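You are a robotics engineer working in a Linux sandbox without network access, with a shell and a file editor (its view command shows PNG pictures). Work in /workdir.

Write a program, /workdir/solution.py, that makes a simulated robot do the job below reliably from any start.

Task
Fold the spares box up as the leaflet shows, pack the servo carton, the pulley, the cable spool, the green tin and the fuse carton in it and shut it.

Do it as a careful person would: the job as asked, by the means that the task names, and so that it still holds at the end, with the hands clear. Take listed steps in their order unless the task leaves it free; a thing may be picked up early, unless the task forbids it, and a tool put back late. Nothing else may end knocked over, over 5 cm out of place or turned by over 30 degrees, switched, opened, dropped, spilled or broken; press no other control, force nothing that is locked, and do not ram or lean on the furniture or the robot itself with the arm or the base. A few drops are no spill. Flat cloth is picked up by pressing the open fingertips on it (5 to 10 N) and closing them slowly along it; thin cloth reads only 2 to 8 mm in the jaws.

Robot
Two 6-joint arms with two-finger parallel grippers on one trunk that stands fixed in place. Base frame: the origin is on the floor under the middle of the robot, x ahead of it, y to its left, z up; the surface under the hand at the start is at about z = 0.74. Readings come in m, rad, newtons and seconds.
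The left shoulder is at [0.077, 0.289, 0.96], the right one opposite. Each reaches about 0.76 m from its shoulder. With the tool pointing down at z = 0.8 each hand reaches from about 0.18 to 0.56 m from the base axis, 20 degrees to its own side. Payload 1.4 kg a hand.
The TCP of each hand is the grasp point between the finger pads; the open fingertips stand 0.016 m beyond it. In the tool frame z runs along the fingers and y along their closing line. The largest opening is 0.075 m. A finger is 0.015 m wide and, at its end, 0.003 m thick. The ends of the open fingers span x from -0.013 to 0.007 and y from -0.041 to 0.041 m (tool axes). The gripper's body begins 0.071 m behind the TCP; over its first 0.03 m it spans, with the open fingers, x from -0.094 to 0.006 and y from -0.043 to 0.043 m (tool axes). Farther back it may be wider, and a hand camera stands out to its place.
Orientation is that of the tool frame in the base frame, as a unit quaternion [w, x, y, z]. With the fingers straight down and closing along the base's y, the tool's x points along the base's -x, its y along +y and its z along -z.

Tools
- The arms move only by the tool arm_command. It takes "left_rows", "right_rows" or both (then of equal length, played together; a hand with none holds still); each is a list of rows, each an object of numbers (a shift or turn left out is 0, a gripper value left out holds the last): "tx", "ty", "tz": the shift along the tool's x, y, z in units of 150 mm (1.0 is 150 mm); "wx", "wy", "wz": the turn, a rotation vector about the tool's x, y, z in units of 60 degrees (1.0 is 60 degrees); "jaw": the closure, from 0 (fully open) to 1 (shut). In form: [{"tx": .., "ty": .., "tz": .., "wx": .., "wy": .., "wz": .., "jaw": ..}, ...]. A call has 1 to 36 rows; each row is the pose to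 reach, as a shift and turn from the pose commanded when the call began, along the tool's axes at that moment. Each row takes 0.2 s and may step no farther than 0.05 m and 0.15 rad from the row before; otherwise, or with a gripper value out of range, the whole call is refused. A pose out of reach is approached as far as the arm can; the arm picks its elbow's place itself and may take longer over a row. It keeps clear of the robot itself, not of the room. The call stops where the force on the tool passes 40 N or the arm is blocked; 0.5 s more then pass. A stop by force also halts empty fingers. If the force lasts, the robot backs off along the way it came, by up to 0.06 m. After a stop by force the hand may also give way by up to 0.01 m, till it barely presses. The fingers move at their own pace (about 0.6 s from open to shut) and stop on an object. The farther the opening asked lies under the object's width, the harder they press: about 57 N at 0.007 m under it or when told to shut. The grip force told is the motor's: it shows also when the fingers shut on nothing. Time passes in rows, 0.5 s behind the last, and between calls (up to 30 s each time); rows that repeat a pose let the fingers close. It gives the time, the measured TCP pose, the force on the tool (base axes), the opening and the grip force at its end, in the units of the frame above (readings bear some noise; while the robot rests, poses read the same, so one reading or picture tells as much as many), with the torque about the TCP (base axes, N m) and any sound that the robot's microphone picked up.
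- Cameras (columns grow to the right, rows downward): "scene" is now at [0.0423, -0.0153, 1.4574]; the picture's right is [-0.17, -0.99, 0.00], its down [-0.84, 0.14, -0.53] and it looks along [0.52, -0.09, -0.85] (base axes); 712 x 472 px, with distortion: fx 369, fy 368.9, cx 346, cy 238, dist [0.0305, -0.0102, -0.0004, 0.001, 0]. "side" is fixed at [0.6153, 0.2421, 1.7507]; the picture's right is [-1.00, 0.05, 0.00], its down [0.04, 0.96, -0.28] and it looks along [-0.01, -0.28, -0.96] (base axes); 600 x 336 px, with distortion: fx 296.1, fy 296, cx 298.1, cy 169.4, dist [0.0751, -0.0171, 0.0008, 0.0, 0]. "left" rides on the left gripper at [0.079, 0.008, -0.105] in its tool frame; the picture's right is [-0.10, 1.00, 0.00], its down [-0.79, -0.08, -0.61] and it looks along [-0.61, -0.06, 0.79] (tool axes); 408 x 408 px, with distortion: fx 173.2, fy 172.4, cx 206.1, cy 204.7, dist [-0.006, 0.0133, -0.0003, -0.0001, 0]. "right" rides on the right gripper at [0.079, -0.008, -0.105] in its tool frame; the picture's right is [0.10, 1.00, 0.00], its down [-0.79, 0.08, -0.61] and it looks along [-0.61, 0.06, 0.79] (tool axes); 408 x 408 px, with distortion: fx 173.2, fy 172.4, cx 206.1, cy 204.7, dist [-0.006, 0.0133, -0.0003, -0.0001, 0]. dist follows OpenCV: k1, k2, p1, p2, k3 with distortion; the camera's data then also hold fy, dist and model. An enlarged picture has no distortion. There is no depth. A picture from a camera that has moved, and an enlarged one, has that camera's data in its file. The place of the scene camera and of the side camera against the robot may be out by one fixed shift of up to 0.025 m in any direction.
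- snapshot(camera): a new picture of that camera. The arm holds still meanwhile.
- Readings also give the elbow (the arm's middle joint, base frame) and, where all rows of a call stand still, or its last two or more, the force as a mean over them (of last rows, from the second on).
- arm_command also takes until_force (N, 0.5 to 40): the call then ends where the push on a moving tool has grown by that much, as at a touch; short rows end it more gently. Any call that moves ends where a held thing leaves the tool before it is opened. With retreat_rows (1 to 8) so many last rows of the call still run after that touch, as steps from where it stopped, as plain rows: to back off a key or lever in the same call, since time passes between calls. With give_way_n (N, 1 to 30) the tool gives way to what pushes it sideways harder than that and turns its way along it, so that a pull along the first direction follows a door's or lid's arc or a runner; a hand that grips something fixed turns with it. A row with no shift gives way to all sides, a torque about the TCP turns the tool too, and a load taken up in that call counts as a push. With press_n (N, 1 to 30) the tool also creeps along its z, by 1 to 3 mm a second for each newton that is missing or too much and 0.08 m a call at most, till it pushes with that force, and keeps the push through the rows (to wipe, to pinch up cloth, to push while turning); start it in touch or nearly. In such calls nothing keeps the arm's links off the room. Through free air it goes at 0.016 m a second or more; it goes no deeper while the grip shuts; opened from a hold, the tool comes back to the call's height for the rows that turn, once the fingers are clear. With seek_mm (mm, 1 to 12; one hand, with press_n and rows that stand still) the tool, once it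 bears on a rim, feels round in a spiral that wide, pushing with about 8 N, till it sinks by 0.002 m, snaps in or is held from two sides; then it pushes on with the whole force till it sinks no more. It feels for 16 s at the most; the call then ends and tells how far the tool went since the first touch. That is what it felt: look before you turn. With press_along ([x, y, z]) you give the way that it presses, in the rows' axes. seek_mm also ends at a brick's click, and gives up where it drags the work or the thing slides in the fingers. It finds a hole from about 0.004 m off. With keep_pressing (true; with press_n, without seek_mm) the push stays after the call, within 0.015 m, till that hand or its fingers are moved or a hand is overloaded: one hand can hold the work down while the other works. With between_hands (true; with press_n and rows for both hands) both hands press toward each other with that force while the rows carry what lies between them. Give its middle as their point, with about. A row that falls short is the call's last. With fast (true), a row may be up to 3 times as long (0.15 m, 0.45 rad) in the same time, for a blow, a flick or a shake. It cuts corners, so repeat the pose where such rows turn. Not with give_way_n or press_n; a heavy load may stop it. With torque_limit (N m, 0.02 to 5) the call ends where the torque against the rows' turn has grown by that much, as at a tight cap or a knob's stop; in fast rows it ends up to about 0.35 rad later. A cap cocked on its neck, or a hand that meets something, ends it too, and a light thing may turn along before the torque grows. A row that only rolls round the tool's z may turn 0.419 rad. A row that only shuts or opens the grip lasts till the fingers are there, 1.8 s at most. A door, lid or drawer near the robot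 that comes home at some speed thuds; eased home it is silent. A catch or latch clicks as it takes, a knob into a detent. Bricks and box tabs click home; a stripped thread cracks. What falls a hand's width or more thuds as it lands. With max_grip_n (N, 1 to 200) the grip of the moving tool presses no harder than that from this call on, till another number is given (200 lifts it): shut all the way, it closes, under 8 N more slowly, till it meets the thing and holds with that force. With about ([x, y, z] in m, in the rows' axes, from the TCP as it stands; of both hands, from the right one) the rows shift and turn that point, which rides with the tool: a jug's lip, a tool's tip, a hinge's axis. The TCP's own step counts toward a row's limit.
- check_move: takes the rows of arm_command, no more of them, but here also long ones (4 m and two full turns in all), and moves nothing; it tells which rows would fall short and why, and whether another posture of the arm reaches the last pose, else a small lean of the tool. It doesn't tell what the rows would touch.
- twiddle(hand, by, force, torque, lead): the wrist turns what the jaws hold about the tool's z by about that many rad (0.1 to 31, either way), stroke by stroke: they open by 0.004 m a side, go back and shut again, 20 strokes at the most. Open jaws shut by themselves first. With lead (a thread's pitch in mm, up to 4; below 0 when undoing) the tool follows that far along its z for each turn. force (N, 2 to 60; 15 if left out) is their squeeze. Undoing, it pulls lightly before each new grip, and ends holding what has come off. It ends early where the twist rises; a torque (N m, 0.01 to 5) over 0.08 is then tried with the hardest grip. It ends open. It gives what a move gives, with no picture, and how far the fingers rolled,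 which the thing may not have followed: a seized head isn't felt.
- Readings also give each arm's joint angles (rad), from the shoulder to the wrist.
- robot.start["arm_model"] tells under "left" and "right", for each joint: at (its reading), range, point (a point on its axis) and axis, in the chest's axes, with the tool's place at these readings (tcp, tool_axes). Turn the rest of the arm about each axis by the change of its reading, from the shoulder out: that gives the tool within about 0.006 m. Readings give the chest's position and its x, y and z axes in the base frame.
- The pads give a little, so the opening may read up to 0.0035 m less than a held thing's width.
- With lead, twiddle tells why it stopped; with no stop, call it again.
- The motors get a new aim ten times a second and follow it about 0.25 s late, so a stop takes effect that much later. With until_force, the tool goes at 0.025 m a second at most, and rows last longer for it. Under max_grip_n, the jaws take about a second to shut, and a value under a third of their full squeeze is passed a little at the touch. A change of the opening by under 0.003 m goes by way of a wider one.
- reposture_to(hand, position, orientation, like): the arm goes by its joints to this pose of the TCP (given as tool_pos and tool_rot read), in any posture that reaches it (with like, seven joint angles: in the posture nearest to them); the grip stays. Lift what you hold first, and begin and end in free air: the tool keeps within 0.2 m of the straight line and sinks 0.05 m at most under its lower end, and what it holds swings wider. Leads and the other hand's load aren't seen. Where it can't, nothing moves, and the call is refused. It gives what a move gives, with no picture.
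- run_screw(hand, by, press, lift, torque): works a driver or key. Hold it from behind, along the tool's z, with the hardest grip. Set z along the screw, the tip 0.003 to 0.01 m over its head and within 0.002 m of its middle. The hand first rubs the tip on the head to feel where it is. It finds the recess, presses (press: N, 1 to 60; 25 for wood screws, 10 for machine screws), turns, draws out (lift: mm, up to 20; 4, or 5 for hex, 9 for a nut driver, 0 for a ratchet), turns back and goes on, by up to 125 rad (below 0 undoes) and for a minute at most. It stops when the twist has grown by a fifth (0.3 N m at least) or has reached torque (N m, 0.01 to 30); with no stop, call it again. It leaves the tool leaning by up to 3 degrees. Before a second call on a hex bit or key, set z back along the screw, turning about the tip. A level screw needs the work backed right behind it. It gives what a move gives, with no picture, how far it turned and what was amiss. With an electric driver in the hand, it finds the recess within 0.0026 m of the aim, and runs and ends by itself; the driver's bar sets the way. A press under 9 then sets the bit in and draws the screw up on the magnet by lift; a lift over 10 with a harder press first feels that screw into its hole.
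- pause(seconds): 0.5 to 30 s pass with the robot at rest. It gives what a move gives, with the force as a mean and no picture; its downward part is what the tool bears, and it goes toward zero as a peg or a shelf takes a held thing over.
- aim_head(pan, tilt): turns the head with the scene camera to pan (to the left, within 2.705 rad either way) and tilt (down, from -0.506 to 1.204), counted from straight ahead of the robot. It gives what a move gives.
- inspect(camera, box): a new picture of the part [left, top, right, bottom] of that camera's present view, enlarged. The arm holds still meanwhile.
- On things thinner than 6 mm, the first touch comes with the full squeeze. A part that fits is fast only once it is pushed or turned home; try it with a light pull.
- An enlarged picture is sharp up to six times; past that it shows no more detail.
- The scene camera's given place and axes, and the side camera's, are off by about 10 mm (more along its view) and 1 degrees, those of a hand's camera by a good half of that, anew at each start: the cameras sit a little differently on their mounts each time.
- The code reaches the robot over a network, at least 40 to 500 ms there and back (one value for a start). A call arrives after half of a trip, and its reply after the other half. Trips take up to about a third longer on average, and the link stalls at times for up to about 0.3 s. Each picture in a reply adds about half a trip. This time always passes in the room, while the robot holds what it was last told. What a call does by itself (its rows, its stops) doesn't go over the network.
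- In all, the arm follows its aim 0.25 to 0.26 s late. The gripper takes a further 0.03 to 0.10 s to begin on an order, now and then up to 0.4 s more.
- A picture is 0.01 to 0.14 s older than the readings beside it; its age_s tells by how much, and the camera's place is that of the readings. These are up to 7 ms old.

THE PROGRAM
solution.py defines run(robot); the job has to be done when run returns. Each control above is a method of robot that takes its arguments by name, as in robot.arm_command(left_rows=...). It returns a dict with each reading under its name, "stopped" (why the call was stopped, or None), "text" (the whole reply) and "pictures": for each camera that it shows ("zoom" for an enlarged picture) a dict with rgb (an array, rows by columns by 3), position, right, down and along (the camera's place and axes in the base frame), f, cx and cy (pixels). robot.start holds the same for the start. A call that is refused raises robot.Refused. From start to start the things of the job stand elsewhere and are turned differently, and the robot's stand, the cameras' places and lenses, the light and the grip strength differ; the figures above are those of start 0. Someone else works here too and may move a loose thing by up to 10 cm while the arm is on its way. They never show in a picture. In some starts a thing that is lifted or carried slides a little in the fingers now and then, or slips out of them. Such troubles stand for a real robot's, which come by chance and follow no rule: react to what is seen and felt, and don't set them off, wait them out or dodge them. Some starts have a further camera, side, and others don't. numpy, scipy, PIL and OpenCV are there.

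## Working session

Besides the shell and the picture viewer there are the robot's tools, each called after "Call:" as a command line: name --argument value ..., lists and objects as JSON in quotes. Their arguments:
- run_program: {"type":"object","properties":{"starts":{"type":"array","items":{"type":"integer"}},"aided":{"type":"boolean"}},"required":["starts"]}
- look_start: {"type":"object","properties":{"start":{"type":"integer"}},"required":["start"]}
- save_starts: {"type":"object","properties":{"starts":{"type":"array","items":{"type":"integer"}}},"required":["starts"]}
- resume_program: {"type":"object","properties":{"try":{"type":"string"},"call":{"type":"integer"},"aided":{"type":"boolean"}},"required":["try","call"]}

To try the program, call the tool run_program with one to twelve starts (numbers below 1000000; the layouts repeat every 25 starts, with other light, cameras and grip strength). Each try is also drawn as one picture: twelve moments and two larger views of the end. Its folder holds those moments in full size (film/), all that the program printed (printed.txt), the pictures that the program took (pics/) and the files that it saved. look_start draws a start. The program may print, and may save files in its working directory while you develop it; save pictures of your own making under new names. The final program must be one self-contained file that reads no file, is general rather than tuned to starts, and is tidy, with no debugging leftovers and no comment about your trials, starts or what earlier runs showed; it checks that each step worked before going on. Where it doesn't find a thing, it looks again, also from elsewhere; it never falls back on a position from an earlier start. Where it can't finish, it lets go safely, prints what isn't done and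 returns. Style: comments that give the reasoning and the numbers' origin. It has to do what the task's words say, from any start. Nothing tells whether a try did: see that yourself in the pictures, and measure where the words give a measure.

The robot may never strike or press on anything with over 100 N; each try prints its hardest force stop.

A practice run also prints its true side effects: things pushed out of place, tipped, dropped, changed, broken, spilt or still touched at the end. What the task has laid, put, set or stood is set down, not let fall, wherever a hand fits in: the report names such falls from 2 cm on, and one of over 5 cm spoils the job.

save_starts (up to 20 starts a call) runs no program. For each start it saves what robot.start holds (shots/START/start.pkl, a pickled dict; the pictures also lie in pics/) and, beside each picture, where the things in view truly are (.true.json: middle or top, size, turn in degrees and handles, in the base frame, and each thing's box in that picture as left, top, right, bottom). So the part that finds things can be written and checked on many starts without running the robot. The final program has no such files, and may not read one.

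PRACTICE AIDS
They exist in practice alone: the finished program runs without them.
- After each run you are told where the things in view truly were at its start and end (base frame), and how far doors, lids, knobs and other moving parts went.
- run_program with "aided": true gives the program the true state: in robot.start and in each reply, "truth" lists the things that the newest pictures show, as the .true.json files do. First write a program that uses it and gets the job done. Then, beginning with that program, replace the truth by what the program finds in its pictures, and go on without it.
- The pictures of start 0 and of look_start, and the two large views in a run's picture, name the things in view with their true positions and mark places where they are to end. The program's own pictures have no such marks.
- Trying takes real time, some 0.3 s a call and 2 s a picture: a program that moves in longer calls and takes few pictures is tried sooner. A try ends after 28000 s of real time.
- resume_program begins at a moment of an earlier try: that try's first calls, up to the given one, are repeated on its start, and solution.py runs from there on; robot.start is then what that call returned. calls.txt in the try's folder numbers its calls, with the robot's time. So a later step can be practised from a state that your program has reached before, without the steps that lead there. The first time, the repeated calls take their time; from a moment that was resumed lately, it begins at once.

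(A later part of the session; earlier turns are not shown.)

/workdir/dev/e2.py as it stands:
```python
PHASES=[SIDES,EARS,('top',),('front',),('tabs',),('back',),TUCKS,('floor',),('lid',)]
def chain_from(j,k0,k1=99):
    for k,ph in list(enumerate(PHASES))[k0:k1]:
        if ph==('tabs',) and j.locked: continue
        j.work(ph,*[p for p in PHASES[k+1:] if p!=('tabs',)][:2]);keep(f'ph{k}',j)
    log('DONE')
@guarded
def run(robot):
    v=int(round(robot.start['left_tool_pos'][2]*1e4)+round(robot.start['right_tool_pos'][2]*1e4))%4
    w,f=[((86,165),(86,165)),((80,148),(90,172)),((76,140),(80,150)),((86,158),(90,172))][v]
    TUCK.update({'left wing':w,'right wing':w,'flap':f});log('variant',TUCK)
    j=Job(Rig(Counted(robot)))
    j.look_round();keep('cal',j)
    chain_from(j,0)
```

```bash
cd /workdir; ls dev; wc -l dev/p*.py dev/d0.py dev/e2.py dev/e3.py; cat dev/mk.sh
```

```text
a.png
b.png
base.py
cal1.py
cal2.py
cal3.py
cal4.pkl
cal4.py
cal5.py
d0.py
dbg.py
e1.py
e2.py
e3.py
e4.py
e5.py
ed.py
exp1.py
exp2.py
geo.py
kin.py
lg.sh
lib.py
lib_old.py
m0.png
m18.png
m9.png
mk.sh
mm.py
mont.py
o1
o2
old
p1_geom.py
p2_box.py
p3_rig.py
p4_cal.py
p4_room.py
p5_plan.py
p6_fold.py
p7_job.py
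rect.png
rect.py
s3.py
s5.py
sim2.py
sim4.py
sm.sh
summ.py
t1.py
t10.py
t11.py
t12.py
t13.py
t14.py
t15.py
t16.py
t17.py
t18.py
t19.py
t2.py
t20.py
t21.py
t22.py
t3.py
t4.py
t5.py
t6.py
t7.py
t8.py
t9.py
t_ik.py
top.py
vis0.py
   242 dev/p1_geom.py
   260 dev/p2_box.py
   193 dev/p3_rig.py
   150 dev/p4_cal.py
   137 dev/p4_room.py
   366 dev/p5_plan.py
   264 dev/p6_fold.py
   533 dev/p7_job.py
    52 dev/d0.py
    14 dev/e2.py
    36 dev/e3.py
  2247 total
#!/bin/sh
cd /workdir/dev; cat p1_geom.py p2_box.py p3_rig.py p4_room.py p5_plan.py p4_cal.py p6_fold.py p7_job.py d0.py "$@" > ../solution.py; python3 -m py_compile ../solution.py
```

```bash
cd /workdir/dev; cat p1_geom.py p2_box.py
```

```text
import itertools
import math
import re

import cv2
import numpy as np
from scipy.ndimage import distance_transform_edt, map_coordinates
from scipy.sparse import coo_matrix
from scipy.sparse.csgraph import dijkstra
from scipy.spatial import cKDTree
from scipy.spatial.distance import cdist

# ---------------------------------------------------------------- geometry
# Lengths are in mm throughout (the robot's metres are converted where they come in and go out),
# poses are 4x4 matrices, and angles are in degrees except for joint angles.

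EX, EY, UP = np.eye(3)
TABLE_Z = 740.0


class Failed(Exception):
    """A step that could not be done or could not be confirmed."""


def unit(v):
    v = np.asarray(v, float)
    return v / np.linalg.norm(v)


def cross(a, b):
    a, b = np.asarray(a), np.asarray(b)
    return a[..., [1, 2, 0]] * b[..., [2, 0, 1]] - a[..., [2, 0, 1]] * b[..., [1, 2, 0]]


def cos(deg):
    return math.cos(math.radians(deg))


def sin(deg):
    return math.sin(math.radians(deg))


def wrap(deg):
    return (deg + 180.0) % 360.0 - 180.0


def from_rotvec(w):
    return cv2.Rodrigues(np.asarray(w, float))[0]


def to_rotvec(R):
    w = np.array([R[2, 1] - R[1, 2], R[0, 2] - R[2, 0], R[1, 0] - R[0, 1]]) / 2
    s, c = np.linalg.norm(w), (np.trace(R) - 1) / 2
    if s > 1e-6:
        return w / s * math.atan2(s, c)
    return w if c > 0 else cv2.Rodrigues(np.ascontiguousarray(R))[0][:, 0]


def rot(axis, deg):
    return from_rotvec(unit(axis) * math.radians(deg))


def pose(p, R=None):
    T = np.eye(4)
    T[:3, 3] = p
    if R is not None:
        T[:3, :3] = R
    return T


def inverse(T):
    return pose(-T[:3, :3].T @ T[:3, 3], T[:3, :3].T)


def apply(T, p):
    return np.asarray(p, float) @ T[:3, :3].T + T[:3, 3]


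def apply_each(poses, points):
    return points @ np.swapaxes(poses[..., :3, :3], -1, -2) + poses[..., None, :3, 3]


def about(point, R):
    """The turn R about a point."""
    point = np.asarray(point, float)
    return pose(point - R @ point, R)


def nudge(x):
    """The pose for a shift x[:3] and a rotation vector x[3:]."""
    return pose(x[:3], from_rotvec(x[3:6]))


def gap(A, B):
    """The inverse of nudge: what leads from A to B, in A's axes."""
    D = inverse(A) @ B
    return np.r_[D[:3, 3], to_rotvec(D[:3, :3])]


def jacobian(f, x, steps):
    y = f(x)
    return y, np.column_stack([(f(x + d) - y) / d.sum() for d in np.diag(steps)])


def blend(A, B, s):
    return A @ nudge(s * gap(A, B))


def axes(z, x):
    """The rotation whose z lies along z and whose x is as near to x as it can be."""
    z = unit(z)
    x = unit(np.asarray(x, float) - np.dot(x, z) * z)
    return np.column_stack([x, cross(z, x), z])


def on_table(x, y, yaw):
    """The pose, or an array of poses, of a thing that stands on the table."""
    T = np.zeros(np.shape(x) + (4, 4)) + pose(TABLE_Z * UP)
    T[..., 0, 0] = T[..., 1, 1] = np.cos(np.radians(yaw))
    T[..., 1, 0], T[..., 0, 1] = np.sin(np.radians(yaw)), -np.sin(np.radians(yaw))
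    T[..., 0, 3], T[..., 1, 3] = x, y
    return T


def yaw_of(T):
    return math.degrees(math.atan2(T[1, 0], T[0, 0]))


# ---------------------------------------------------------------- the arms
# Link lengths and joint ranges are those of robot.start["arm_model"], brought to the posture with
# the upper arm upright and the forearm and tool level. "Tool pose" below always means the frame
# of the TCP moved out to the middle of the fingers' flat ends, since the tips do all the work.

SIDE = {'left': 1.0, 'right': -1.0}
TIP = np.array([2.0, 0.0, 16.0])
UPPER, FORE, FORE_SKEW = 264.0, math.hypot(245, 60), math.atan2(60, 245)
WRIST = 74.0
REACH = np.array([44.0, 0.0, 166.2]) + TIP
LOW = np.array([-2.583, -1.536, 0.035, -1.536, 0.035, -2.059])
HIGH = np.array([3.019, 2.059, 3.054, 1.536, 3.107, 2.059])


def shoulder(hand):
    return np.array([60.0, 300.0 * SIDE[hand], 960.0])


def chain(hand, q):
    """The tool pose for six joint angles, with a point on each joint's axis and that axis.

    Like the two functions after it, this takes one posture or a whole array of them.
    """
    s = SIDE[hand]
    q1, q2, q3, q4, q5, q6 = np.moveaxis(q, -1, 0)[..., None]
    out = np.cos(q1) * EX - s * np.sin(q1) * EY
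    side = cross(UP, out)
    fore, pitch = q2 + q3 - FORE_SKEW, q2 + q3 + q4 - math.pi / 2
    ahead = np.cos(pitch) * out - np.sin(pitch) * UP
    under = cross(side, ahead)
    p0 = shoulder(hand) + 0 * out
    p1 = p0 + 20.0 * out
    p2 = p1 + UPPER * (np.sin(q2) * out + np.cos(q2) * UP)
    p3 = p2 + FORE * (np.sin(fore) * out + np.cos(fore) * UP)
    p4 = p3 + WRIST * ahead
    z = np.sin(q5) * ahead - s * np.cos(q5) * side
    x = np.cos(q6) * under - s * np.sin(q6) * cross(z, under)
    T = np.zeros(out.shape[:-1] + (4, 4))
    T[..., :3, :] = np.stack([x, cross(z, x), z, p4 + REACH[0] * x + REACH[2] * z], -1)
    T[..., 3, 3] = 1
    return T, np.stack([p0, p1, p2, p3, p4, p4], -2), np.stack([0 * out - s * UP, side, side, side, -s * under, -s * z], -2)


def joints_for(hand, T):
    """The elbow-up joint angles for a tool pose, ranges unchecked; too far off, the elbow is straight."""
    s = SIDE[hand]
    x, z = T[..., :3, 0], T[..., :3, 2]
    c = T[..., :3, 3] - REACH[0] * x - REACH[2] * z - shoulder(hand)
    bearing = np.arctan2(c[..., 1], c[..., 0])
    out = np.cos(bearing)[..., None] * EX + np.sin(bearing)[..., None] * EY
    yaw = np.arcsin(np.clip((z * cross(UP, out)).sum(-1), -1, 1))
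    pitch = np.arctan2(-z[..., 2], (z * out).sum(-1))
    r = np.hypot(c[..., 0], c[..., 1]) - 20.0 - WRIST * np.cos(pitch)
    h = c[..., 2] + WRIST * np.sin(pitch)
    bend = np.arccos(np.clip((r * r + h * h - UPPER ** 2 - FORE ** 2) / (2 * UPPER * FORE), -1, 1))
    q2 = np.arctan2(r, h) - np.arctan2(FORE * np.sin(bend), UPPER + FORE * np.cos(bend))
    q3 = bend + FORE_SKEW
    under = -np.sin(pitch)[..., None] * out - np.cos(pitch)[..., None] * UP
    roll = np.arctan2((cross(under, x) * z).sum(-1), (under * x).sum(-1))
    return np.stack([-s * bearing, q2, q3, pitch - q2 - q3 + math.pi / 2, math.pi / 2 + s * yaw, -s * roll], -1)


def slack(q):
    """How far (rad) the nearest joint is from its end. The last 155 mm of the arm's stretch count as 1 rad."""
    stretch = (UPPER + FORE) * (1 - np.cos(np.maximum(q[..., 2] - FORE_SKEW, 0) / 2))
    return np.minimum(np.minimum(q - LOW, HIGH - q).min(-1), (stretch - 5) / 150)


class ArmModel:
    """What lies between an arm's joint readings and its true tool pose.

    x holds six joint offsets (rad), the shift and tilt of the arm's foot, and the shift and turn
    of the hand camera on its mount. SPREAD is how far each may be off, after the task's sheet.
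    """
    SPREAD = np.r_[0.025, 0.025, 0.025, 0.05, 0.05, 0.06, [2.0] * 3, 0.01, 0.01, 1e-4, [8.0] * 3, [0.012] * 3]
    # Rough masses (kg) of upper arm, forearm, wrist and gripper, and the give of each joint
    # (rad per N m), as fitted to hand-camera views.
    MASS = np.array([1.3, 1.0, 0.45, 0.4, 0.65])
    GIVE = np.radians([0.0, 0.06, 0.15, 0.2, 0.2, 0.0])

    def __init__(self, hand, mount):
        self.hand, self.mount, self.x = hand, mount, np.zeros(18)

    def sag(self, q):
        T, p, a = chain(self.hand, q)
        middles = np.array([(p[1] + p[2]) / 2, (p[2] + p[3]) / 2, (p[3] + p[4]) / 2,
                            apply(T, [-46, 0, -166]), apply(T, [-42, 0, -101])])
        torque = np.zeros(6)
        for i in range(1, 5):
            lever = self.MASS[i - 1:] @ (middles[i - 1:] - p[i])
            torque[i] = cross(lever, -0.00981 * UP) @ a[i]
        return self.GIVE * torque

    def foot(self, x):
        return pose(shoulder(self.hand)) @ nudge(x[6:12]) @ pose(-shoulder(self.hand))

    def tool(self, q, x=None):
        x = self.x if x is None else x
        return self.foot(x) @ chain(self.hand, q + x[:6] + self.sag(q))[0]

    def lens(self, x=None):
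        """The hand camera's pose in the tool's frame."""
        return self.mount @ nudge((self.x if x is None else x)[12:])

    def joints_for(self, T):
        return joints_for(self.hand, inverse(self.foot(self.x)) @ T)

    def readings_for(self, T):
        q = self.joints_for(T)
        return q - self.x[:6] - self.sag(q)

    def slack(self, q):
        """The slack of both the true joints and their readings, since each has to stay in range."""
        return np.minimum(slack(q), slack(q - self.x[:6]))

# ---------------------------------------------------------------- the box
# Box frame: origin on the table under the middle of the floor panel, x to the right, y towards the
# lid. Outlines and creases were measured on the flat blank; the card is 3 mm thick.

CARD = 3.0
HALF_W, HALF_D = 111.5, 76.5


def both_halves(half):
    return half + [(-x, y) for x, y in reversed(half)]


def panel_table():
    """name -> (parent, a point on the crease, direction away from the parent, outline)"""
    table = {
        'floor': (None, (0, HALF_D), (0, -1), both_halves([(HALF_W, -HALF_D), (HALF_W, HALF_D)])),
        'front': ('floor', (0, -HALF_D), (0, -1), both_halves([(112.7, -121.6), (112.7, -80), (HALF_W, -HALF_D)])),
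        'top': ('front', (0, -121.6), (0, -1), both_halves([(108.5, -128.4), (108.5, -121.6)])),
        'inner': ('top', (0, -128.4), (0, -1),
                  both_halves([(44, -172), (45.5, -175), (76.5, -175), (78, -172), (105.8, -172), (108.5, -128.4)])),
        'back': ('floor', (0, HALF_D), (0, 1), both_halves([(HALF_W, HALF_D), (HALF_W, 121.7)])),
        'lid': ('back', (0, 121.7), (0, 1), both_halves([(107.7, 121.7), (107.7, 265)])),
        'flap': ('lid', (0, 265), (0, 1), both_halves([(101.5, 265), (90, 300.2)])),
    }
    right = {
        'side': ('floor', (HALF_W, 0), (1, 0), [(HALF_W, -73.3), (156.5, -73.3), (156.5, 73.3), (HALF_W, 73.3)]),
        'front ear': ('side', (0, -73.3), (0, -1),
                      [(114.5, -132.1), (144.3, -132.1), (154.6, -112.6), (154.6, -73.3), (114.5, -73.3)]),
        'back ear': ('side', (0, 73.3), (0, 1), [(114.7, 73.3), (154.5, 73.3), (154.5, 105.7), (144.3, 126), (114.7, 126)]),
        'wing': ('lid', (107.3, 0), (1, 0), [(107.3, 127.8), (114, 129.4), (122, 134.9), (130, 144), (137, 155),
                                             (143.5, 168.3), (143.5, 243.3), (107.3, 257.3)]),
    }
    for word, s in (('right ', 1), ('left ', -1)):
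        for name, (parent, point, away, outline) in right.items():
            table[word + name] = (word + parent if parent == 'side' else parent, (s * point[0], point[1]),
                                  (s * away[0], away[1]), [(s * x, y) for x, y in outline[::s]])
    return table


PANELS = panel_table()
SLOTS = [[(43.7, -72.2), (43.7, -67.9), (79.8, -67.9), (79.8, -72.2)],
         [(-79.8, -72.2), (-79.8, -67.9), (-43.7, -67.9), (-43.7, -72.2)]]


def mid_plane(points):
    points = np.asarray(points, float)
    return np.c_[points, np.full(len(points), CARD / 2)]


def tipped(deg):
    """The floor's pose when it is tipped up about the back wall's crease."""
    return about([0, HALF_D, CARD / 2], rot(EX, -deg))


def panel_poses(angles):
    """Where each panel lies in the box frame when the creases stand at these angles (0 is flat).

    The angle 'floor' tips the floor up while the back wall stays as it is.
    """
    poses = {}
    for name, (parent, point, away, _) in PANELS.items():
        if parent is None:
            poses[name] = tipped(angles.get(name, 0.0))
        elif name == 'back':
            poses[name] = tipped(-angles.get(name, 0.0))
        else:
            poses[name] = poses[parent] @ about([*point, CARD / 2], rot([away[1], -away[0], 0], angles.get(name, 0.0)))
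    return poses


def carried_by(name):
    """The panel and all that hang on it."""
    return [name] + [n for child, p in PANELS.items() if p[0] == name and child != 'back' for n in carried_by(child)]


def edge_samples():
    """Points 1 mm apart on every panel's rim, with the rim's direction and the panel's number."""
    points, along, owner = [], [], []
    for k, (name, panel) in enumerate(PANELS.items()):
        for outline in [panel[3]] + (SLOTS if name == 'floor' else []):
            corners = mid_plane(outline)
            for a, b in zip(corners, np.roll(corners, -1, axis=0)):
                n = max(1, round(np.linalg.norm(b - a)))
                points.append(a + ((np.arange(n) + 0.5) / n)[:, None] * (b - a))
                along.append(np.tile(unit(b - a), (n, 1)))
                owner += [k] * n
    return np.concatenate(points), np.concatenate(along), np.array(owner)


RIM, RIM_ALONG, RIM_OWNER = edge_samples()


# ---------------------------------------------------------------- pictures

class Picture:
    """A camera picture with its lens; 'flat' pixels are those of the same lens without distortion."""

    def __init__(self, data):
        self.rgb = data['rgb']
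        self.size = self.rgb.shape[1::-1]
        self.f = np.array([data['f'], data.get('fy', data['f'])], float)
        self.centre = np.array([data['cx'], data['cy']], float)
        self.K = np.array([[self.f[0], 0, self.centre[0]], [0, self.f[1], self.centre[1]], [0, 0, 1]])
        self.dist = np.array(data.get('dist', np.zeros(5)), float)
        u, _, v = np.linalg.svd(np.column_stack([data['right'], data['down'], data['along']]))
        self.told = pose(np.array(data['position']) * 1000, u @ v)
        self.found_rim = None

    def flat(self, X):
        """Flat pixels of points given in the camera's frame."""
        return X[..., :2] / np.maximum(X[..., 2:], 1.0) * self.f + self.centre

    def pixels(self, X):
        """True pixels of points given in the camera's frame."""
        p = X[..., :2] / np.maximum(X[..., 2:], 1.0)
        x, y = p[..., 0], p[..., 1]
        r2 = np.minimum(x * x + y * y, 3.0)
        k1, k2, p1, p2 = self.dist[:4]
        g = 1 + k1 * r2 + k2 * r2 * r2
        p = np.stack([x * g + 2 * p1 * x * y + p2 * (r2 + 2 * x * x), y * g + p1 * (r2 + 2 * y * y) + 2 * p2 * x * y], -1)
        return p * self.f + self.centre

    def flatten(self, uv):
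        return cv2.undistortPoints(np.array(uv, float).reshape(-1, 1, 2), self.K, self.dist, P=self.K)[:, 0]

    def warmth(self):
        """+1 on card and -1 on the blue table, whatever the light; None if either isn't in view."""
        f = cv2.GaussianBlur(self.rgb.astype('f4'), (0, 0), 0.7)
        c = (f[..., 0] - f[..., 2]) / (f[..., 0] + f[..., 2] + 15)
        warm, cold = c[c > 0.16], c[c < -0.05]
        if len(warm) < 200 or len(cold) < 30:
            return None
        hi, lo = np.median(warm), np.median(cold)
        return (c - (hi + lo) / 2) / ((hi - lo) / 2)

    def rim(self):
        """Flat pixels where card meets table, with normals that point to the table."""
        if self.found_rim is None:
            self.found_rim = np.zeros((0, 2)), np.zeros((0, 2))
            c = self.warmth()
            if c is not None:
                found = []
                for dy, dx in ((0, 1), (1, 0)):
                    a, b = c[:c.shape[0] - dy, :c.shape[1] - dx], c[dy:, dx:]
                    v, u = np.nonzero(a * b < 0)
                    s = a[v, u] / (a[v, u] - b[v, u])
                    found.append(np.c_[u + s * dx, v + s * dy])
                p = np.concatenate(found)
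                n = -np.c_[sample(cv2.Sobel(c, cv2.CV_32F, 1, 0), p), sample(cv2.Sobel(c, cv2.CV_32F, 0, 1), p)]
                n /= np.linalg.norm(n, axis=1, keepdims=True) + 1e-9
                # The robot's greys lie between the two colours, so its outlines drop out here.
                ok = (sample(c, p - 2.5 * n) > 0.55) & (sample(c, p + 2.5 * n) < -0.55)
                if ok.any():
                    self.found_rim = self.flatten(p[ok]), n[ok]
        return self.found_rim


def sample(image, uv):
    return map_coordinates(image, [uv[..., 1], uv[..., 0]], order=1, mode='nearest')


def clip_near(X, near=15.0):
    """The part of a polygon that lies in front of the camera."""
    out = []
    for a, b in zip(X, np.roll(X, -1, axis=0)):
        if a[2] >= near:
            out.append(a)
        if (a[2] >= near) != (b[2] >= near):
            out.append(a + (b - a) * (near - a[2]) / (b[2] - a[2]))
    return np.array(out)


def silhouette(picture, view, poses):
    """The box's shadow in flat pixels, at twice the size; view takes the box frame to the camera's."""
    mask = np.zeros((2 * picture.size[1], 2 * picture.size[0]), np.uint8)
    for name, panel in PANELS.items():
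        for outline, value in [(panel[3], 1)] + ([(s, 0) for s in SLOTS] if name == 'floor' else []):
            X = clip_near(apply(view @ poses[name], mid_plane(outline)))
            if len(X) > 2:
                cv2.fillPoly(mask, [np.round(picture.flat(X) * 16).astype(np.int32)], value, shift=3)
    return mask


class Fit:
    """The result of fit_box: camera (in the box frame), angles, their covariance and the support."""

    def __init__(self, camera, angles, free, cov, count, share):
        self.camera, self.angles, self.cov, self.count, self.share = camera, angles, cov, count, share
        self.doubt = {name: math.degrees(math.sqrt(cov[6 + i, 6 + i])) for i, name in enumerate(free)}


def fit_box(picture, camera, cov, angles=None, doubt=None, widest=8.0):
    """Lays the box model over the line where card meets table in a picture.

    camera is the guessed camera pose in the box frame and cov its covariance; angles are the
    guessed creases, of which those in doubt (name -> degrees) are fitted too. The search narrows
    from 'widest' pixels to half a pixel, with Cauchy weights against stray edges.
    """
    angles, doubt = dict(angles or {}), doubt or {}
    free, names = list(doubt), list(PANELS)
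    n = 6 + len(free)
    prior = np.zeros((n, n))
    prior[:6, :6] = np.linalg.inv(cov)
    prior[6:, 6:] = np.diag([math.radians(doubt[k]) ** -2 for k in free])
    seen, seen_normal = picture.rim()
    guess, start = camera, [angles.get(k, 0.0) for k in free]
    information, count, share = prior, 0, 0.0
    scales = [s for s in (20, 14, 10, 7, 5, 3.5, 2.5, 1.7, 1.2, 0.8, 0.6, 0.5) if s <= widest]
    for scale in scales if len(seen) >= 20 else []:
        view, poses = inverse(camera), panel_poses(angles)
        frames = np.array([view @ poses[k] for k in names])[RIM_OWNER]
        X = np.einsum('nij,nj->ni', frames[:, :3, :3], RIM) + frames[:, :3, 3]
        along, face = np.einsum('nij,nj->ni', frames[:, :3, :3], RIM_ALONG), frames[:, :3, 2]
        uv = picture.flat(X)
        normal = (picture.flat(X + along) - uv)[:, ::-1] * [1, -1]
        normal /= np.linalg.norm(normal, axis=1, keepdims=True) + 1e-9
        mask = silhouette(picture, view, poses)
        ahead, behind = (sample(mask, 2 * (uv + k * normal)) > 0 for k in (1.1, -1.1))
        normal[ahead] *= -1
        keep = np.nonzero((ahead != behind) & (X[:, 2] > 20) & (uv > -2).all(1) & (uv < np.add(picture.size, 2)).all(1))[0]
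        if len(keep) < 20:
            break
        # A cut edge that faces the camera shows dark, and the colour changes in its middle;
        # elsewhere the rim is that of the card's near face.
        hidden_cut = (np.cross(along, face) * X).sum(1) > 0
        X = X - (hidden_cut * np.sign((face * X).sum(1)) * CARD / 2)[:, None] * face
        uv = picture.flat(X)
        turn_cost = 4.0 + 3.0 * scale
        distance, i = cKDTree(np.c_[uv[keep], normal[keep] * turn_cost]).query(np.c_[seen, seen_normal * turn_cost])
        ok = distance < 4 * scale + 3
        i = keep[i[ok]]
        error = ((uv[i] - seen[ok]) * normal[i]).sum(1)
        pull = normal[i] * picture.f / X[i, 2:]
        pull = np.c_[pull, -(pull * X[i, :2]).sum(1) / X[i, 2]]
        J = np.zeros((len(i), n))
        J[:, :3], J[:, 3:6] = -pull, np.cross(pull, X[i])
        for j, name in enumerate(free):
            _, point, away, _ = PANELS[name]
            T = view @ poses[name]
            swing = np.cross(T[:3, :3] @ [away[1], -away[0], 0], X[i] - apply(T, [*point, CARD / 2]))
            J[:, 6 + j] = (swing * pull).sum(1) * np.isin(RIM_OWNER[i], [names.index(k) for k in carried_by(name)])
        off = np.r_[gap(guess, camera), np.radians([angles.get(k, 0.0) - a for k, a in zip(free, start)])]
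        step = np.zeros(n)
        for _ in range(4):
            # Neighbouring pixels err alike, so about four of them count as one.
            weight = 1 / (scale ** 2 + (error + J @ step) ** 2) / 4
            information = J.T @ (weight[:, None] * J) + prior
            step = -np.linalg.solve(information, J.T @ (weight * error) + prior @ off)
        camera = camera @ nudge(step)
        for j, name in enumerate(free):
            angles[name] = angles.get(name, 0.0) + math.degrees(step[6 + j])
        count = int((np.abs(error + J @ step) < 1.0).sum())
        share = count / len(seen)
    return Fit(camera, angles, free, np.linalg.inv(information), count, share)


def spread(mm, deg):
    return np.diag([mm ** 2] * 3 + [math.radians(deg) ** 2] * 3)
```

```bash
cd /workdir/dev; cat p3_rig.py p4_room.py
```

```text
# ---------------------------------------------------------------- moving

def from_quaternion(w, x, y, z):
    v = np.array([x, y, z]) * math.copysign(1.0, w)
    s = np.linalg.norm(v)
    return from_rotvec(v / max(s, 1e-9) * 2 * math.atan2(s, abs(w)))


def to_quaternion(R):
    w = to_rotvec(R)
    angle = np.linalg.norm(w)
    return [math.cos(angle / 2), *map(float, w / max(angle, 1e-9) * math.sin(angle / 2))]


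def fractions(legs, mm, deg):
    """Equal parts that cut every leg (a pair of poses) into steps no longer than these."""
    steps = [gap(a, b) for a, b in legs]
    n = max(1, *(math.ceil(max(np.linalg.norm(d[:3]) / mm, math.degrees(np.linalg.norm(d[3:])) / deg) - 1e-3) for d in steps))
    return np.arange(1, n + 1) / n


class Key:
    """A state of a hand: its true tool pose, its opening, and the force (N) and torque (N mm, about
    the tool's origin) that it is to put on the work, in base axes."""

    def __init__(self, T, jaw=None, force=(0, 0, 0), torque=(0, 0, 0), at=None):
        self.T, self.jaw = T, jaw
        self.load = np.r_[force, np.add(torque, 0 if at is None else cross(at - T[:3, 3], force))].astype(float)

    def with_jaw(self, jaw):
        return Key(self.T, jaw, self.load[:3], self.load[3:])

    def within(self, frame):
        """This key, given in a frame, in the base frame."""
        return Key(frame @ self.T, self.jaw, frame[:3, :3] @ self.load[:3], frame[:3, :3] @ self.load[3:])

    def raised(self, mm):
        """The same pose higher up, and without its load."""
        return Key(pose(UP * mm) @ self.T, self.jaw)

    def towards(self, other, s):
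        load = self.load + s * (other.load - self.load)
        return Key(blend(self.T, other.T, s), self.jaw + s * (other.jaw - self.jaw), load[:3], load[3:])


class Arm:
    """One arm's state. 'key' is what was last asked of it and 'sent' the pose that the controller
    holds for that. The joints are springs, so a load is asked for by sending each joint that much
    further; 'trim' is a further joint offset that makes up for friction."""

    STIFFNESS = np.array([80.0, 80.0, 80.0, 10.0, 10.0, 10.0]) * 1000

    def __init__(self, hand, start):
        self.hand = hand
        self.read(start)
        self.model = ArmModel(hand, inverse(self.told) @ Picture(start['pictures'][hand]).told)
        self.sent, self.trim, self.key = self.told, np.zeros(6), Key(self.at, self.width)
        self.adrift = False

    def read(self, reply):
        h = self.hand
        self.told = pose(np.array(reply[h + '_tool_pos']) * 1000, from_quaternion(*reply[h + '_tool_rot'])) @ pose(TIP)
        # The pose is given with more digits than the joint angles are.
        self.q = joints_for(h, self.told)
        self.force = np.array(reply.get(h + '_mean force', reply[h + '_ft_force']))
        self.torque = np.array(reply[h + '_wrist_torque']) * 1000
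        self.width = reply[h + '_grip_width'] * 1000

    @property
    def at(self):
        return self.model.tool(self.q)

    @property
    def camera(self):
        return self.at @ self.model.lens()

    @property
    def lag(self):
        return float(np.linalg.norm((self.key.T - self.at)[:3, 3]))

    @classmethod
    def spring(cls, hand, q, force, torque):
        """How much further the joints have to be sent to bear a load."""
        T, p, a = chain(hand, q)
        return (a * (cross(T[..., None, :3, 3] - p, force[..., None, :]) + torque[..., None, :])).sum(-1) / cls.STIFFNESS

    def order(self, key):
        """The pose to send for a key."""
        q = self.model.readings_for(key.T)
        q = q + self.trim + self.spring(self.hand, q, key.load[:3], key.load[3:])
        if min(slack(q), slack(self.model.joints_for(key.T))) < -0.03:
            raise Failed(f'the {self.hand} arm cannot reach {np.round(key.T[:3, 3])}')
        return chain(self.hand, q)[0]


class Rig:
    """The robot, moved in true (calibrated) coordinates."""

    def __init__(self, robot):
        self.robot = robot
        self.arms = {hand: Arm(hand, robot.start) for hand in SIDE}
        self.reply, self.clicks = robot.start, 0

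    def __getitem__(self, hand):
        return self.arms[hand]

    def take(self, reply):
        self.reply = reply
        self.clicks += sum(line.count('click') for line in reply['text'].splitlines() if line.startswith('heard'))
        for arm in self.arms.values():
            arm.read(reply)
        return reply['stopped']

    def pause(self, seconds=0.5):
        self.take(self.robot.pause(seconds=seconds))

    def picture(self, camera):
        return Picture(self.robot.snapshot(camera=camera)['pictures'][camera])

    def zoom(self, camera, box):
        return Picture(self.robot.inspect(camera=camera, box=[int(v) for v in box])['pictures']['zoom'])

    def play(self, paths, step=20.0, turn=7.0, hold=0, **options):
        """Runs the hands through their lists of keys or poses (hand -> list, equally long) together.

        Each leg is cut into rows of at most step mm and turn degrees, and within the controller's
        own limit for a row (50 mm, 0.15 rad). Returns why it stopped, or None.
        """
        rows = {h: [(self[h].sent, self[h].key)] for h in paths}
        for keys in zip(*paths.values()):
            keys = [k if isinstance(k, Key) else Key(k) for k in keys]
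            legs = {h: (rows[h][-1][1], k.with_jaw(rows[h][-1][1].jaw if k.jaw is None else k.jaw)) for h, k in zip(paths, keys)}
            for s in fractions([(a.T, b.T) for a, b in legs.values()], step, turn):
                goals = {h: a.towards(b, s) for h, (a, b) in legs.items()}
                ends = {h: (rows[h][-1][0], self[h].order(key)) for h, key in goals.items()}
                for part in fractions(ends.values(), 46.0, 8.4):
                    for h, (a, b) in ends.items():
                        rows[h].append((blend(a, b, part), goals[h]))
        return self.send({h: r[1:] + r[-1:] * hold for h, r in rows.items()}, **options)

    def send(self, rows, **options):
        for i in range(0, len(next(iter(rows.values()))), 36):
            part, args = {h: r[i:i + 36] for h, r in rows.items()}, {}
            for h, r in part.items():
                tcp = pose(-TIP)
                steps = [np.r_[gap(self[h].sent @ tcp, T @ tcp) / np.repeat([150.0, math.pi / 3], 3), np.clip(1 - key.jaw / 75, 0, 1)]
                         for T, key in r]
                args[h + '_rows'] = [dict(zip(('tx', 'ty', 'tz', 'wx', 'wy', 'wz', 'jaw'), map(float, s))) for s in steps]
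            stopped = self.take(self.robot.arm_command(**args, **options))
            if stopped:
                # After a stop the controller holds both hands about where they are.
                for arm in self.arms.values():
                    arm.sent, arm.trim, arm.key = arm.told, np.zeros(6), Key(arm.at, arm.key.jaw)
                    arm.adrift = True
                return stopped
            # A row that falls short ends the call, and the controller then holds a pose somewhere near it.
            short = re.search(r'out of reach[^:]*: row (\d+)', self.reply['text'])
            for h, r in part.items():
                self[h].sent, self[h].key = r[int(short[1]) - 1 if short else -1]
                self[h].adrift |= bool(short)
            if short:
                return 'out of reach'
        return None

    def move(self, hand, *keys, **options):
        return self.play({hand: keys}, **options)

    def settle(self, hand, within=1.5):
        """Makes up for the joints' friction, which leaves a free hand up to 10 mm short of its key."""
        arm = self[hand]
        for _ in range(3):
            if arm.lag < within:
                break
            arm.trim += np.clip(arm.model.readings_for(arm.key.T) - arm.q, -0.04, 0.04)
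            self.move(hand, arm.key, hold=1)

    def grip(self, hand, jaw, rows=3, **options):
        return self.send({hand: [(self[hand].sent, self[hand].key.with_jaw(jaw))] * rows}, **options)

    def jump(self, hand, T):
        """Goes by the joints to a pose in free air; the controller's pose is known exactly after it."""
        arm = self[hand]
        arm.trim, key = np.zeros(6), Key(T, arm.key.jaw)
        sent = arm.order(key)
        try:
            stopped = self.take(self.robot.reposture_to(hand=hand, position=[float(v) / 1000 for v in apply(sent, -TIP)],
                                                        orientation=to_quaternion(sent[:3, :3])))
        except self.robot.Refused:
            return 'refused'
        arm.sent, arm.key = (arm.told, Key(arm.at, key.jaw)) if stopped else (sent, key)
        arm.adrift = bool(stopped)
        return stopped

# ---------------------------------------------------------------- the room
# Maps of the table top have 5 mm cells, with x down the rows and y along the columns.

CELL, MAP_CORNER = 5.0, np.array([-100.0, -800.0])
CELLS = MAP_CORNER + CELL * np.stack(np.mgrid[:240, :320], -1)
TRAY = np.array([220.0, 300.0])
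# The robot's shoulder plate, its trunk and the arms' feet, as lowest and highest corners. They are as
# large as check_move takes them to be.
BODY = np.array([[[-100.0, -440, 785], [168, 440, 895]], [[-100, -120, 0], [110, 120, 1500]],
                 [[-100, 235, 850], [130, 350, 1030]], [[-100, -350, 850], [130, -235, 1030]]])


def from_body(points):
    return np.min([np.linalg.norm(points - np.clip(points, low, high), axis=-1) for low, high in BODY], axis=0)


def at_height(xy, z=TABLE_Z):
    return np.concatenate([xy, np.full(np.shape(xy)[:-1] + (1,), z)], -1)


def on_map(values, points):
    return sample(values, ((points[..., :2] - MAP_CORNER) / CELL)[..., ::-1])


def from_above(picture, camera, image, xy=CELLS, z=TABLE_Z):
    """An image of this picture's size, redrawn for places on a level plane; 0 where they are out of view."""
    X = apply(inverse(camera), at_height(xy, z))
    uv = np.where(X[..., 2:] > 1, picture.pixels(X), -9).astype('f4')
    return cv2.remap(image, uv[..., 0], uv[..., 1], cv2.INTER_LINEAR)


def onto_plane(picture, camera, flat, z=TABLE_Z):
    """Where the rays through flat pixels meet a level plane; rays that miss it end far away."""
    rays = np.c_[(flat - picture.centre) / picture.f, np.ones(len(flat))] @ camera[:3, :3].T
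    return camera[:3, 3] + rays * ((z - camera[2, 3]) / np.minimum(rays[:, 2:], -1e-3))


def shadow(camera, box, angles):
    """The map of what the box covers as seen from a camera."""
    mask, poses = np.zeros(CELLS.shape[:2], np.uint8), panel_poses(angles)
    for name, panel in PANELS.items():
        rays = apply(box @ poses[name], mid_plane(panel[3])) - camera[:3, 3]
        xy = camera[:2, 3] + rays[:, :2] * (TABLE_Z - camera[2, 3]) / rays[:, 2:]
        cv2.fillPoly(mask, [np.round((xy - MAP_CORNER)[:, ::-1] / CELL * 8).astype(np.int32)], 1, shift=3)
    return mask


def grown(mask, mm):
    return distance_transform_edt(mask == 0) * CELL <= mm


def best_match(evidence, shapes, middle, reach):
    """Slides each shape (a map around 'middle') over the evidence, which is to be high inside it and low
    in a 15 mm rim. Returns the best shape's number, its shift and its score (1 is perfect)."""
    best = None
    for k, shape in enumerate(shapes):
        rim = grown(shape, 15) & (shape == 0)
        kernel = shape / shape.sum() * 0.6 - rim / rim.sum() * 0.4
        scores = np.fft.irfft2(np.fft.rfft2(evidence) * np.conj(np.fft.rfft2(kernel)))
        scores = np.roll(scores, np.round((middle - MAP_CORNER) / CELL).astype(int), (0, 1))
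        scores[np.linalg.norm(CELLS - middle, axis=-1) > reach] = -1
        if best is None or scores.max() > best[2]:
            best = k, CELLS.reshape(-1, 2)[scores.argmax()] - np.round(middle / CELL) * CELL, float(scores.max())
    return best


def level_play(camera, mm, deg):
    """The covariance of a camera's pose in the box frame when the box may have slid and turned so far."""
    slide = jacobian(lambda v: gap(camera, pose([*v[:2], 0], rot(UP, v[2])) @ camera), np.zeros(3), [0.01] * 3)[1]
    return slide @ np.diag([mm ** 2, mm ** 2, deg ** 2]) @ slide.T


def search_box(picture, camera, angles, near=None):
    """The box's rough pose in a picture: anywhere, or within 160 mm and 45 degrees of where it was."""
    warmth = picture.warmth()
    if warmth is None:
        return None
    warmth = from_above(picture, camera, warmth)
    evidence = np.clip(1 - 2 * np.abs(warmth - 1), 0, 1) - np.clip(-1.5 * warmth, 0, 1)
    middle, yaws = (np.array([450.0, 0]), np.arange(-180, 180, 4)) if near is None else (near[:2, 3], yaw_of(near) + np.arange(-45, 46, 3))
    k, shift, score = best_match(evidence, [shadow(camera, on_table(*middle, yaw), angles) for yaw in yaws], middle, 450 if near is None else 160)
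    return on_table(*(middle + shift), yaws[k]) if score > 0.3 else None


class Room:
    """What stands around the work, from scene pictures of the flat blank with the arms in different places.

    Whatever isn't blue table or box in any of them is an obstacle. The tray with its load is low. Other
    things are taken to rise steeply from their outline, as the leaning leaflet does, and beyond the
    table's far left edges there may be a wall.
    """

    def __init__(self, pictures, camera, box, doubt=0.0):
        free = shadow(camera, box, {}) > 0
        near_box = grown(free, 10)
        for picture in pictures:
            warmth = picture.warmth()
            if warmth is not None:
                free |= from_above(picture, camera, warmth) < -0.5
        blue = free & ~near_box
        labels = cv2.connectedComponents(cv2.morphologyEx((free | near_box).astype('u1'), cv2.MORPH_OPEN, np.ones((3, 3))))[1]
        free = labels == np.bincount(labels[near_box]).argmax()
        free = cv2.morphologyEx(free.astype('u1'), cv2.MORPH_CLOSE, np.ones((3, 3))) > 0
        hull = cv2.convexHull(np.argwhere(free & blue)[:, ::-1].astype(np.int32))
        table = cv2.fillConvexPoly(np.zeros(free.shape, 'u1'), hull, 1) > 0
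        self.support = (distance_transform_edt(table) - distance_transform_edt(~table)) * CELL
        beyond = np.any([on_map(self.support, CELLS * part) > 10 for part in np.arange(0.2, 1, 0.02)], axis=0) & ~table
        blocked = ~free & (table | beyond) & (CELLS[..., 0] > 215)

        middle, yaws = np.array([500.0, 0]), np.arange(0, 180, 3)
        shapes = [(np.abs((CELLS - middle) @ rot(UP, yaw)[:2, :2]) < TRAY / 2).all(-1) for yaw in yaws]
        k, shift, score = best_match((blocked & table) - 1.0 * free, shapes, middle, 700)
        self.tray = on_table(*(middle + shift), yaws[k]) if score > 0.6 else None
        if self.tray is not None:
            tray = (np.abs(apply(inverse(self.tray), at_height(CELLS))[..., :2]) - TRAY / 2).max(-1)
            blocked &= tray > 25
        blocked = grown(blocked, doubt)
        self.height = np.where(blocked, 60 + 2.5 * CELL * distance_transform_edt(blocked), -1.0)
        self.height[grown(beyond & (CELLS[..., 1] > 0), doubt)] = 1000
        if self.tray is not None:
            self.height[tray < 3] = 30
        self.raise_field()

    def raise_field(self):
        layers = np.arange(0, 600, 10.0)
        self.field = distance_transform_edt(layers > self.height[..., None], (CELL, CELL, 10.0)).astype('f4') - CELL / 2

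    def distance(self, points):
        """How far points are from the things on the table and from the robot's own body."""
        index = (points - [*MAP_CORNER, TABLE_Z]) / [CELL, CELL, 10.0]
        gaps = map_coordinates(self.field, np.moveaxis(index, -1, 0), order=1, mode='nearest')
        return np.minimum(gaps, from_body(points) - 8)

    def margin(self, balls):
        """The room that an arm has; the balls stand about 8 mm proud of the parts that they cover."""
        return (np.minimum(balls[..., 2] - TABLE_Z, self.distance(balls)) + 8 - RADII).min(-1)
```

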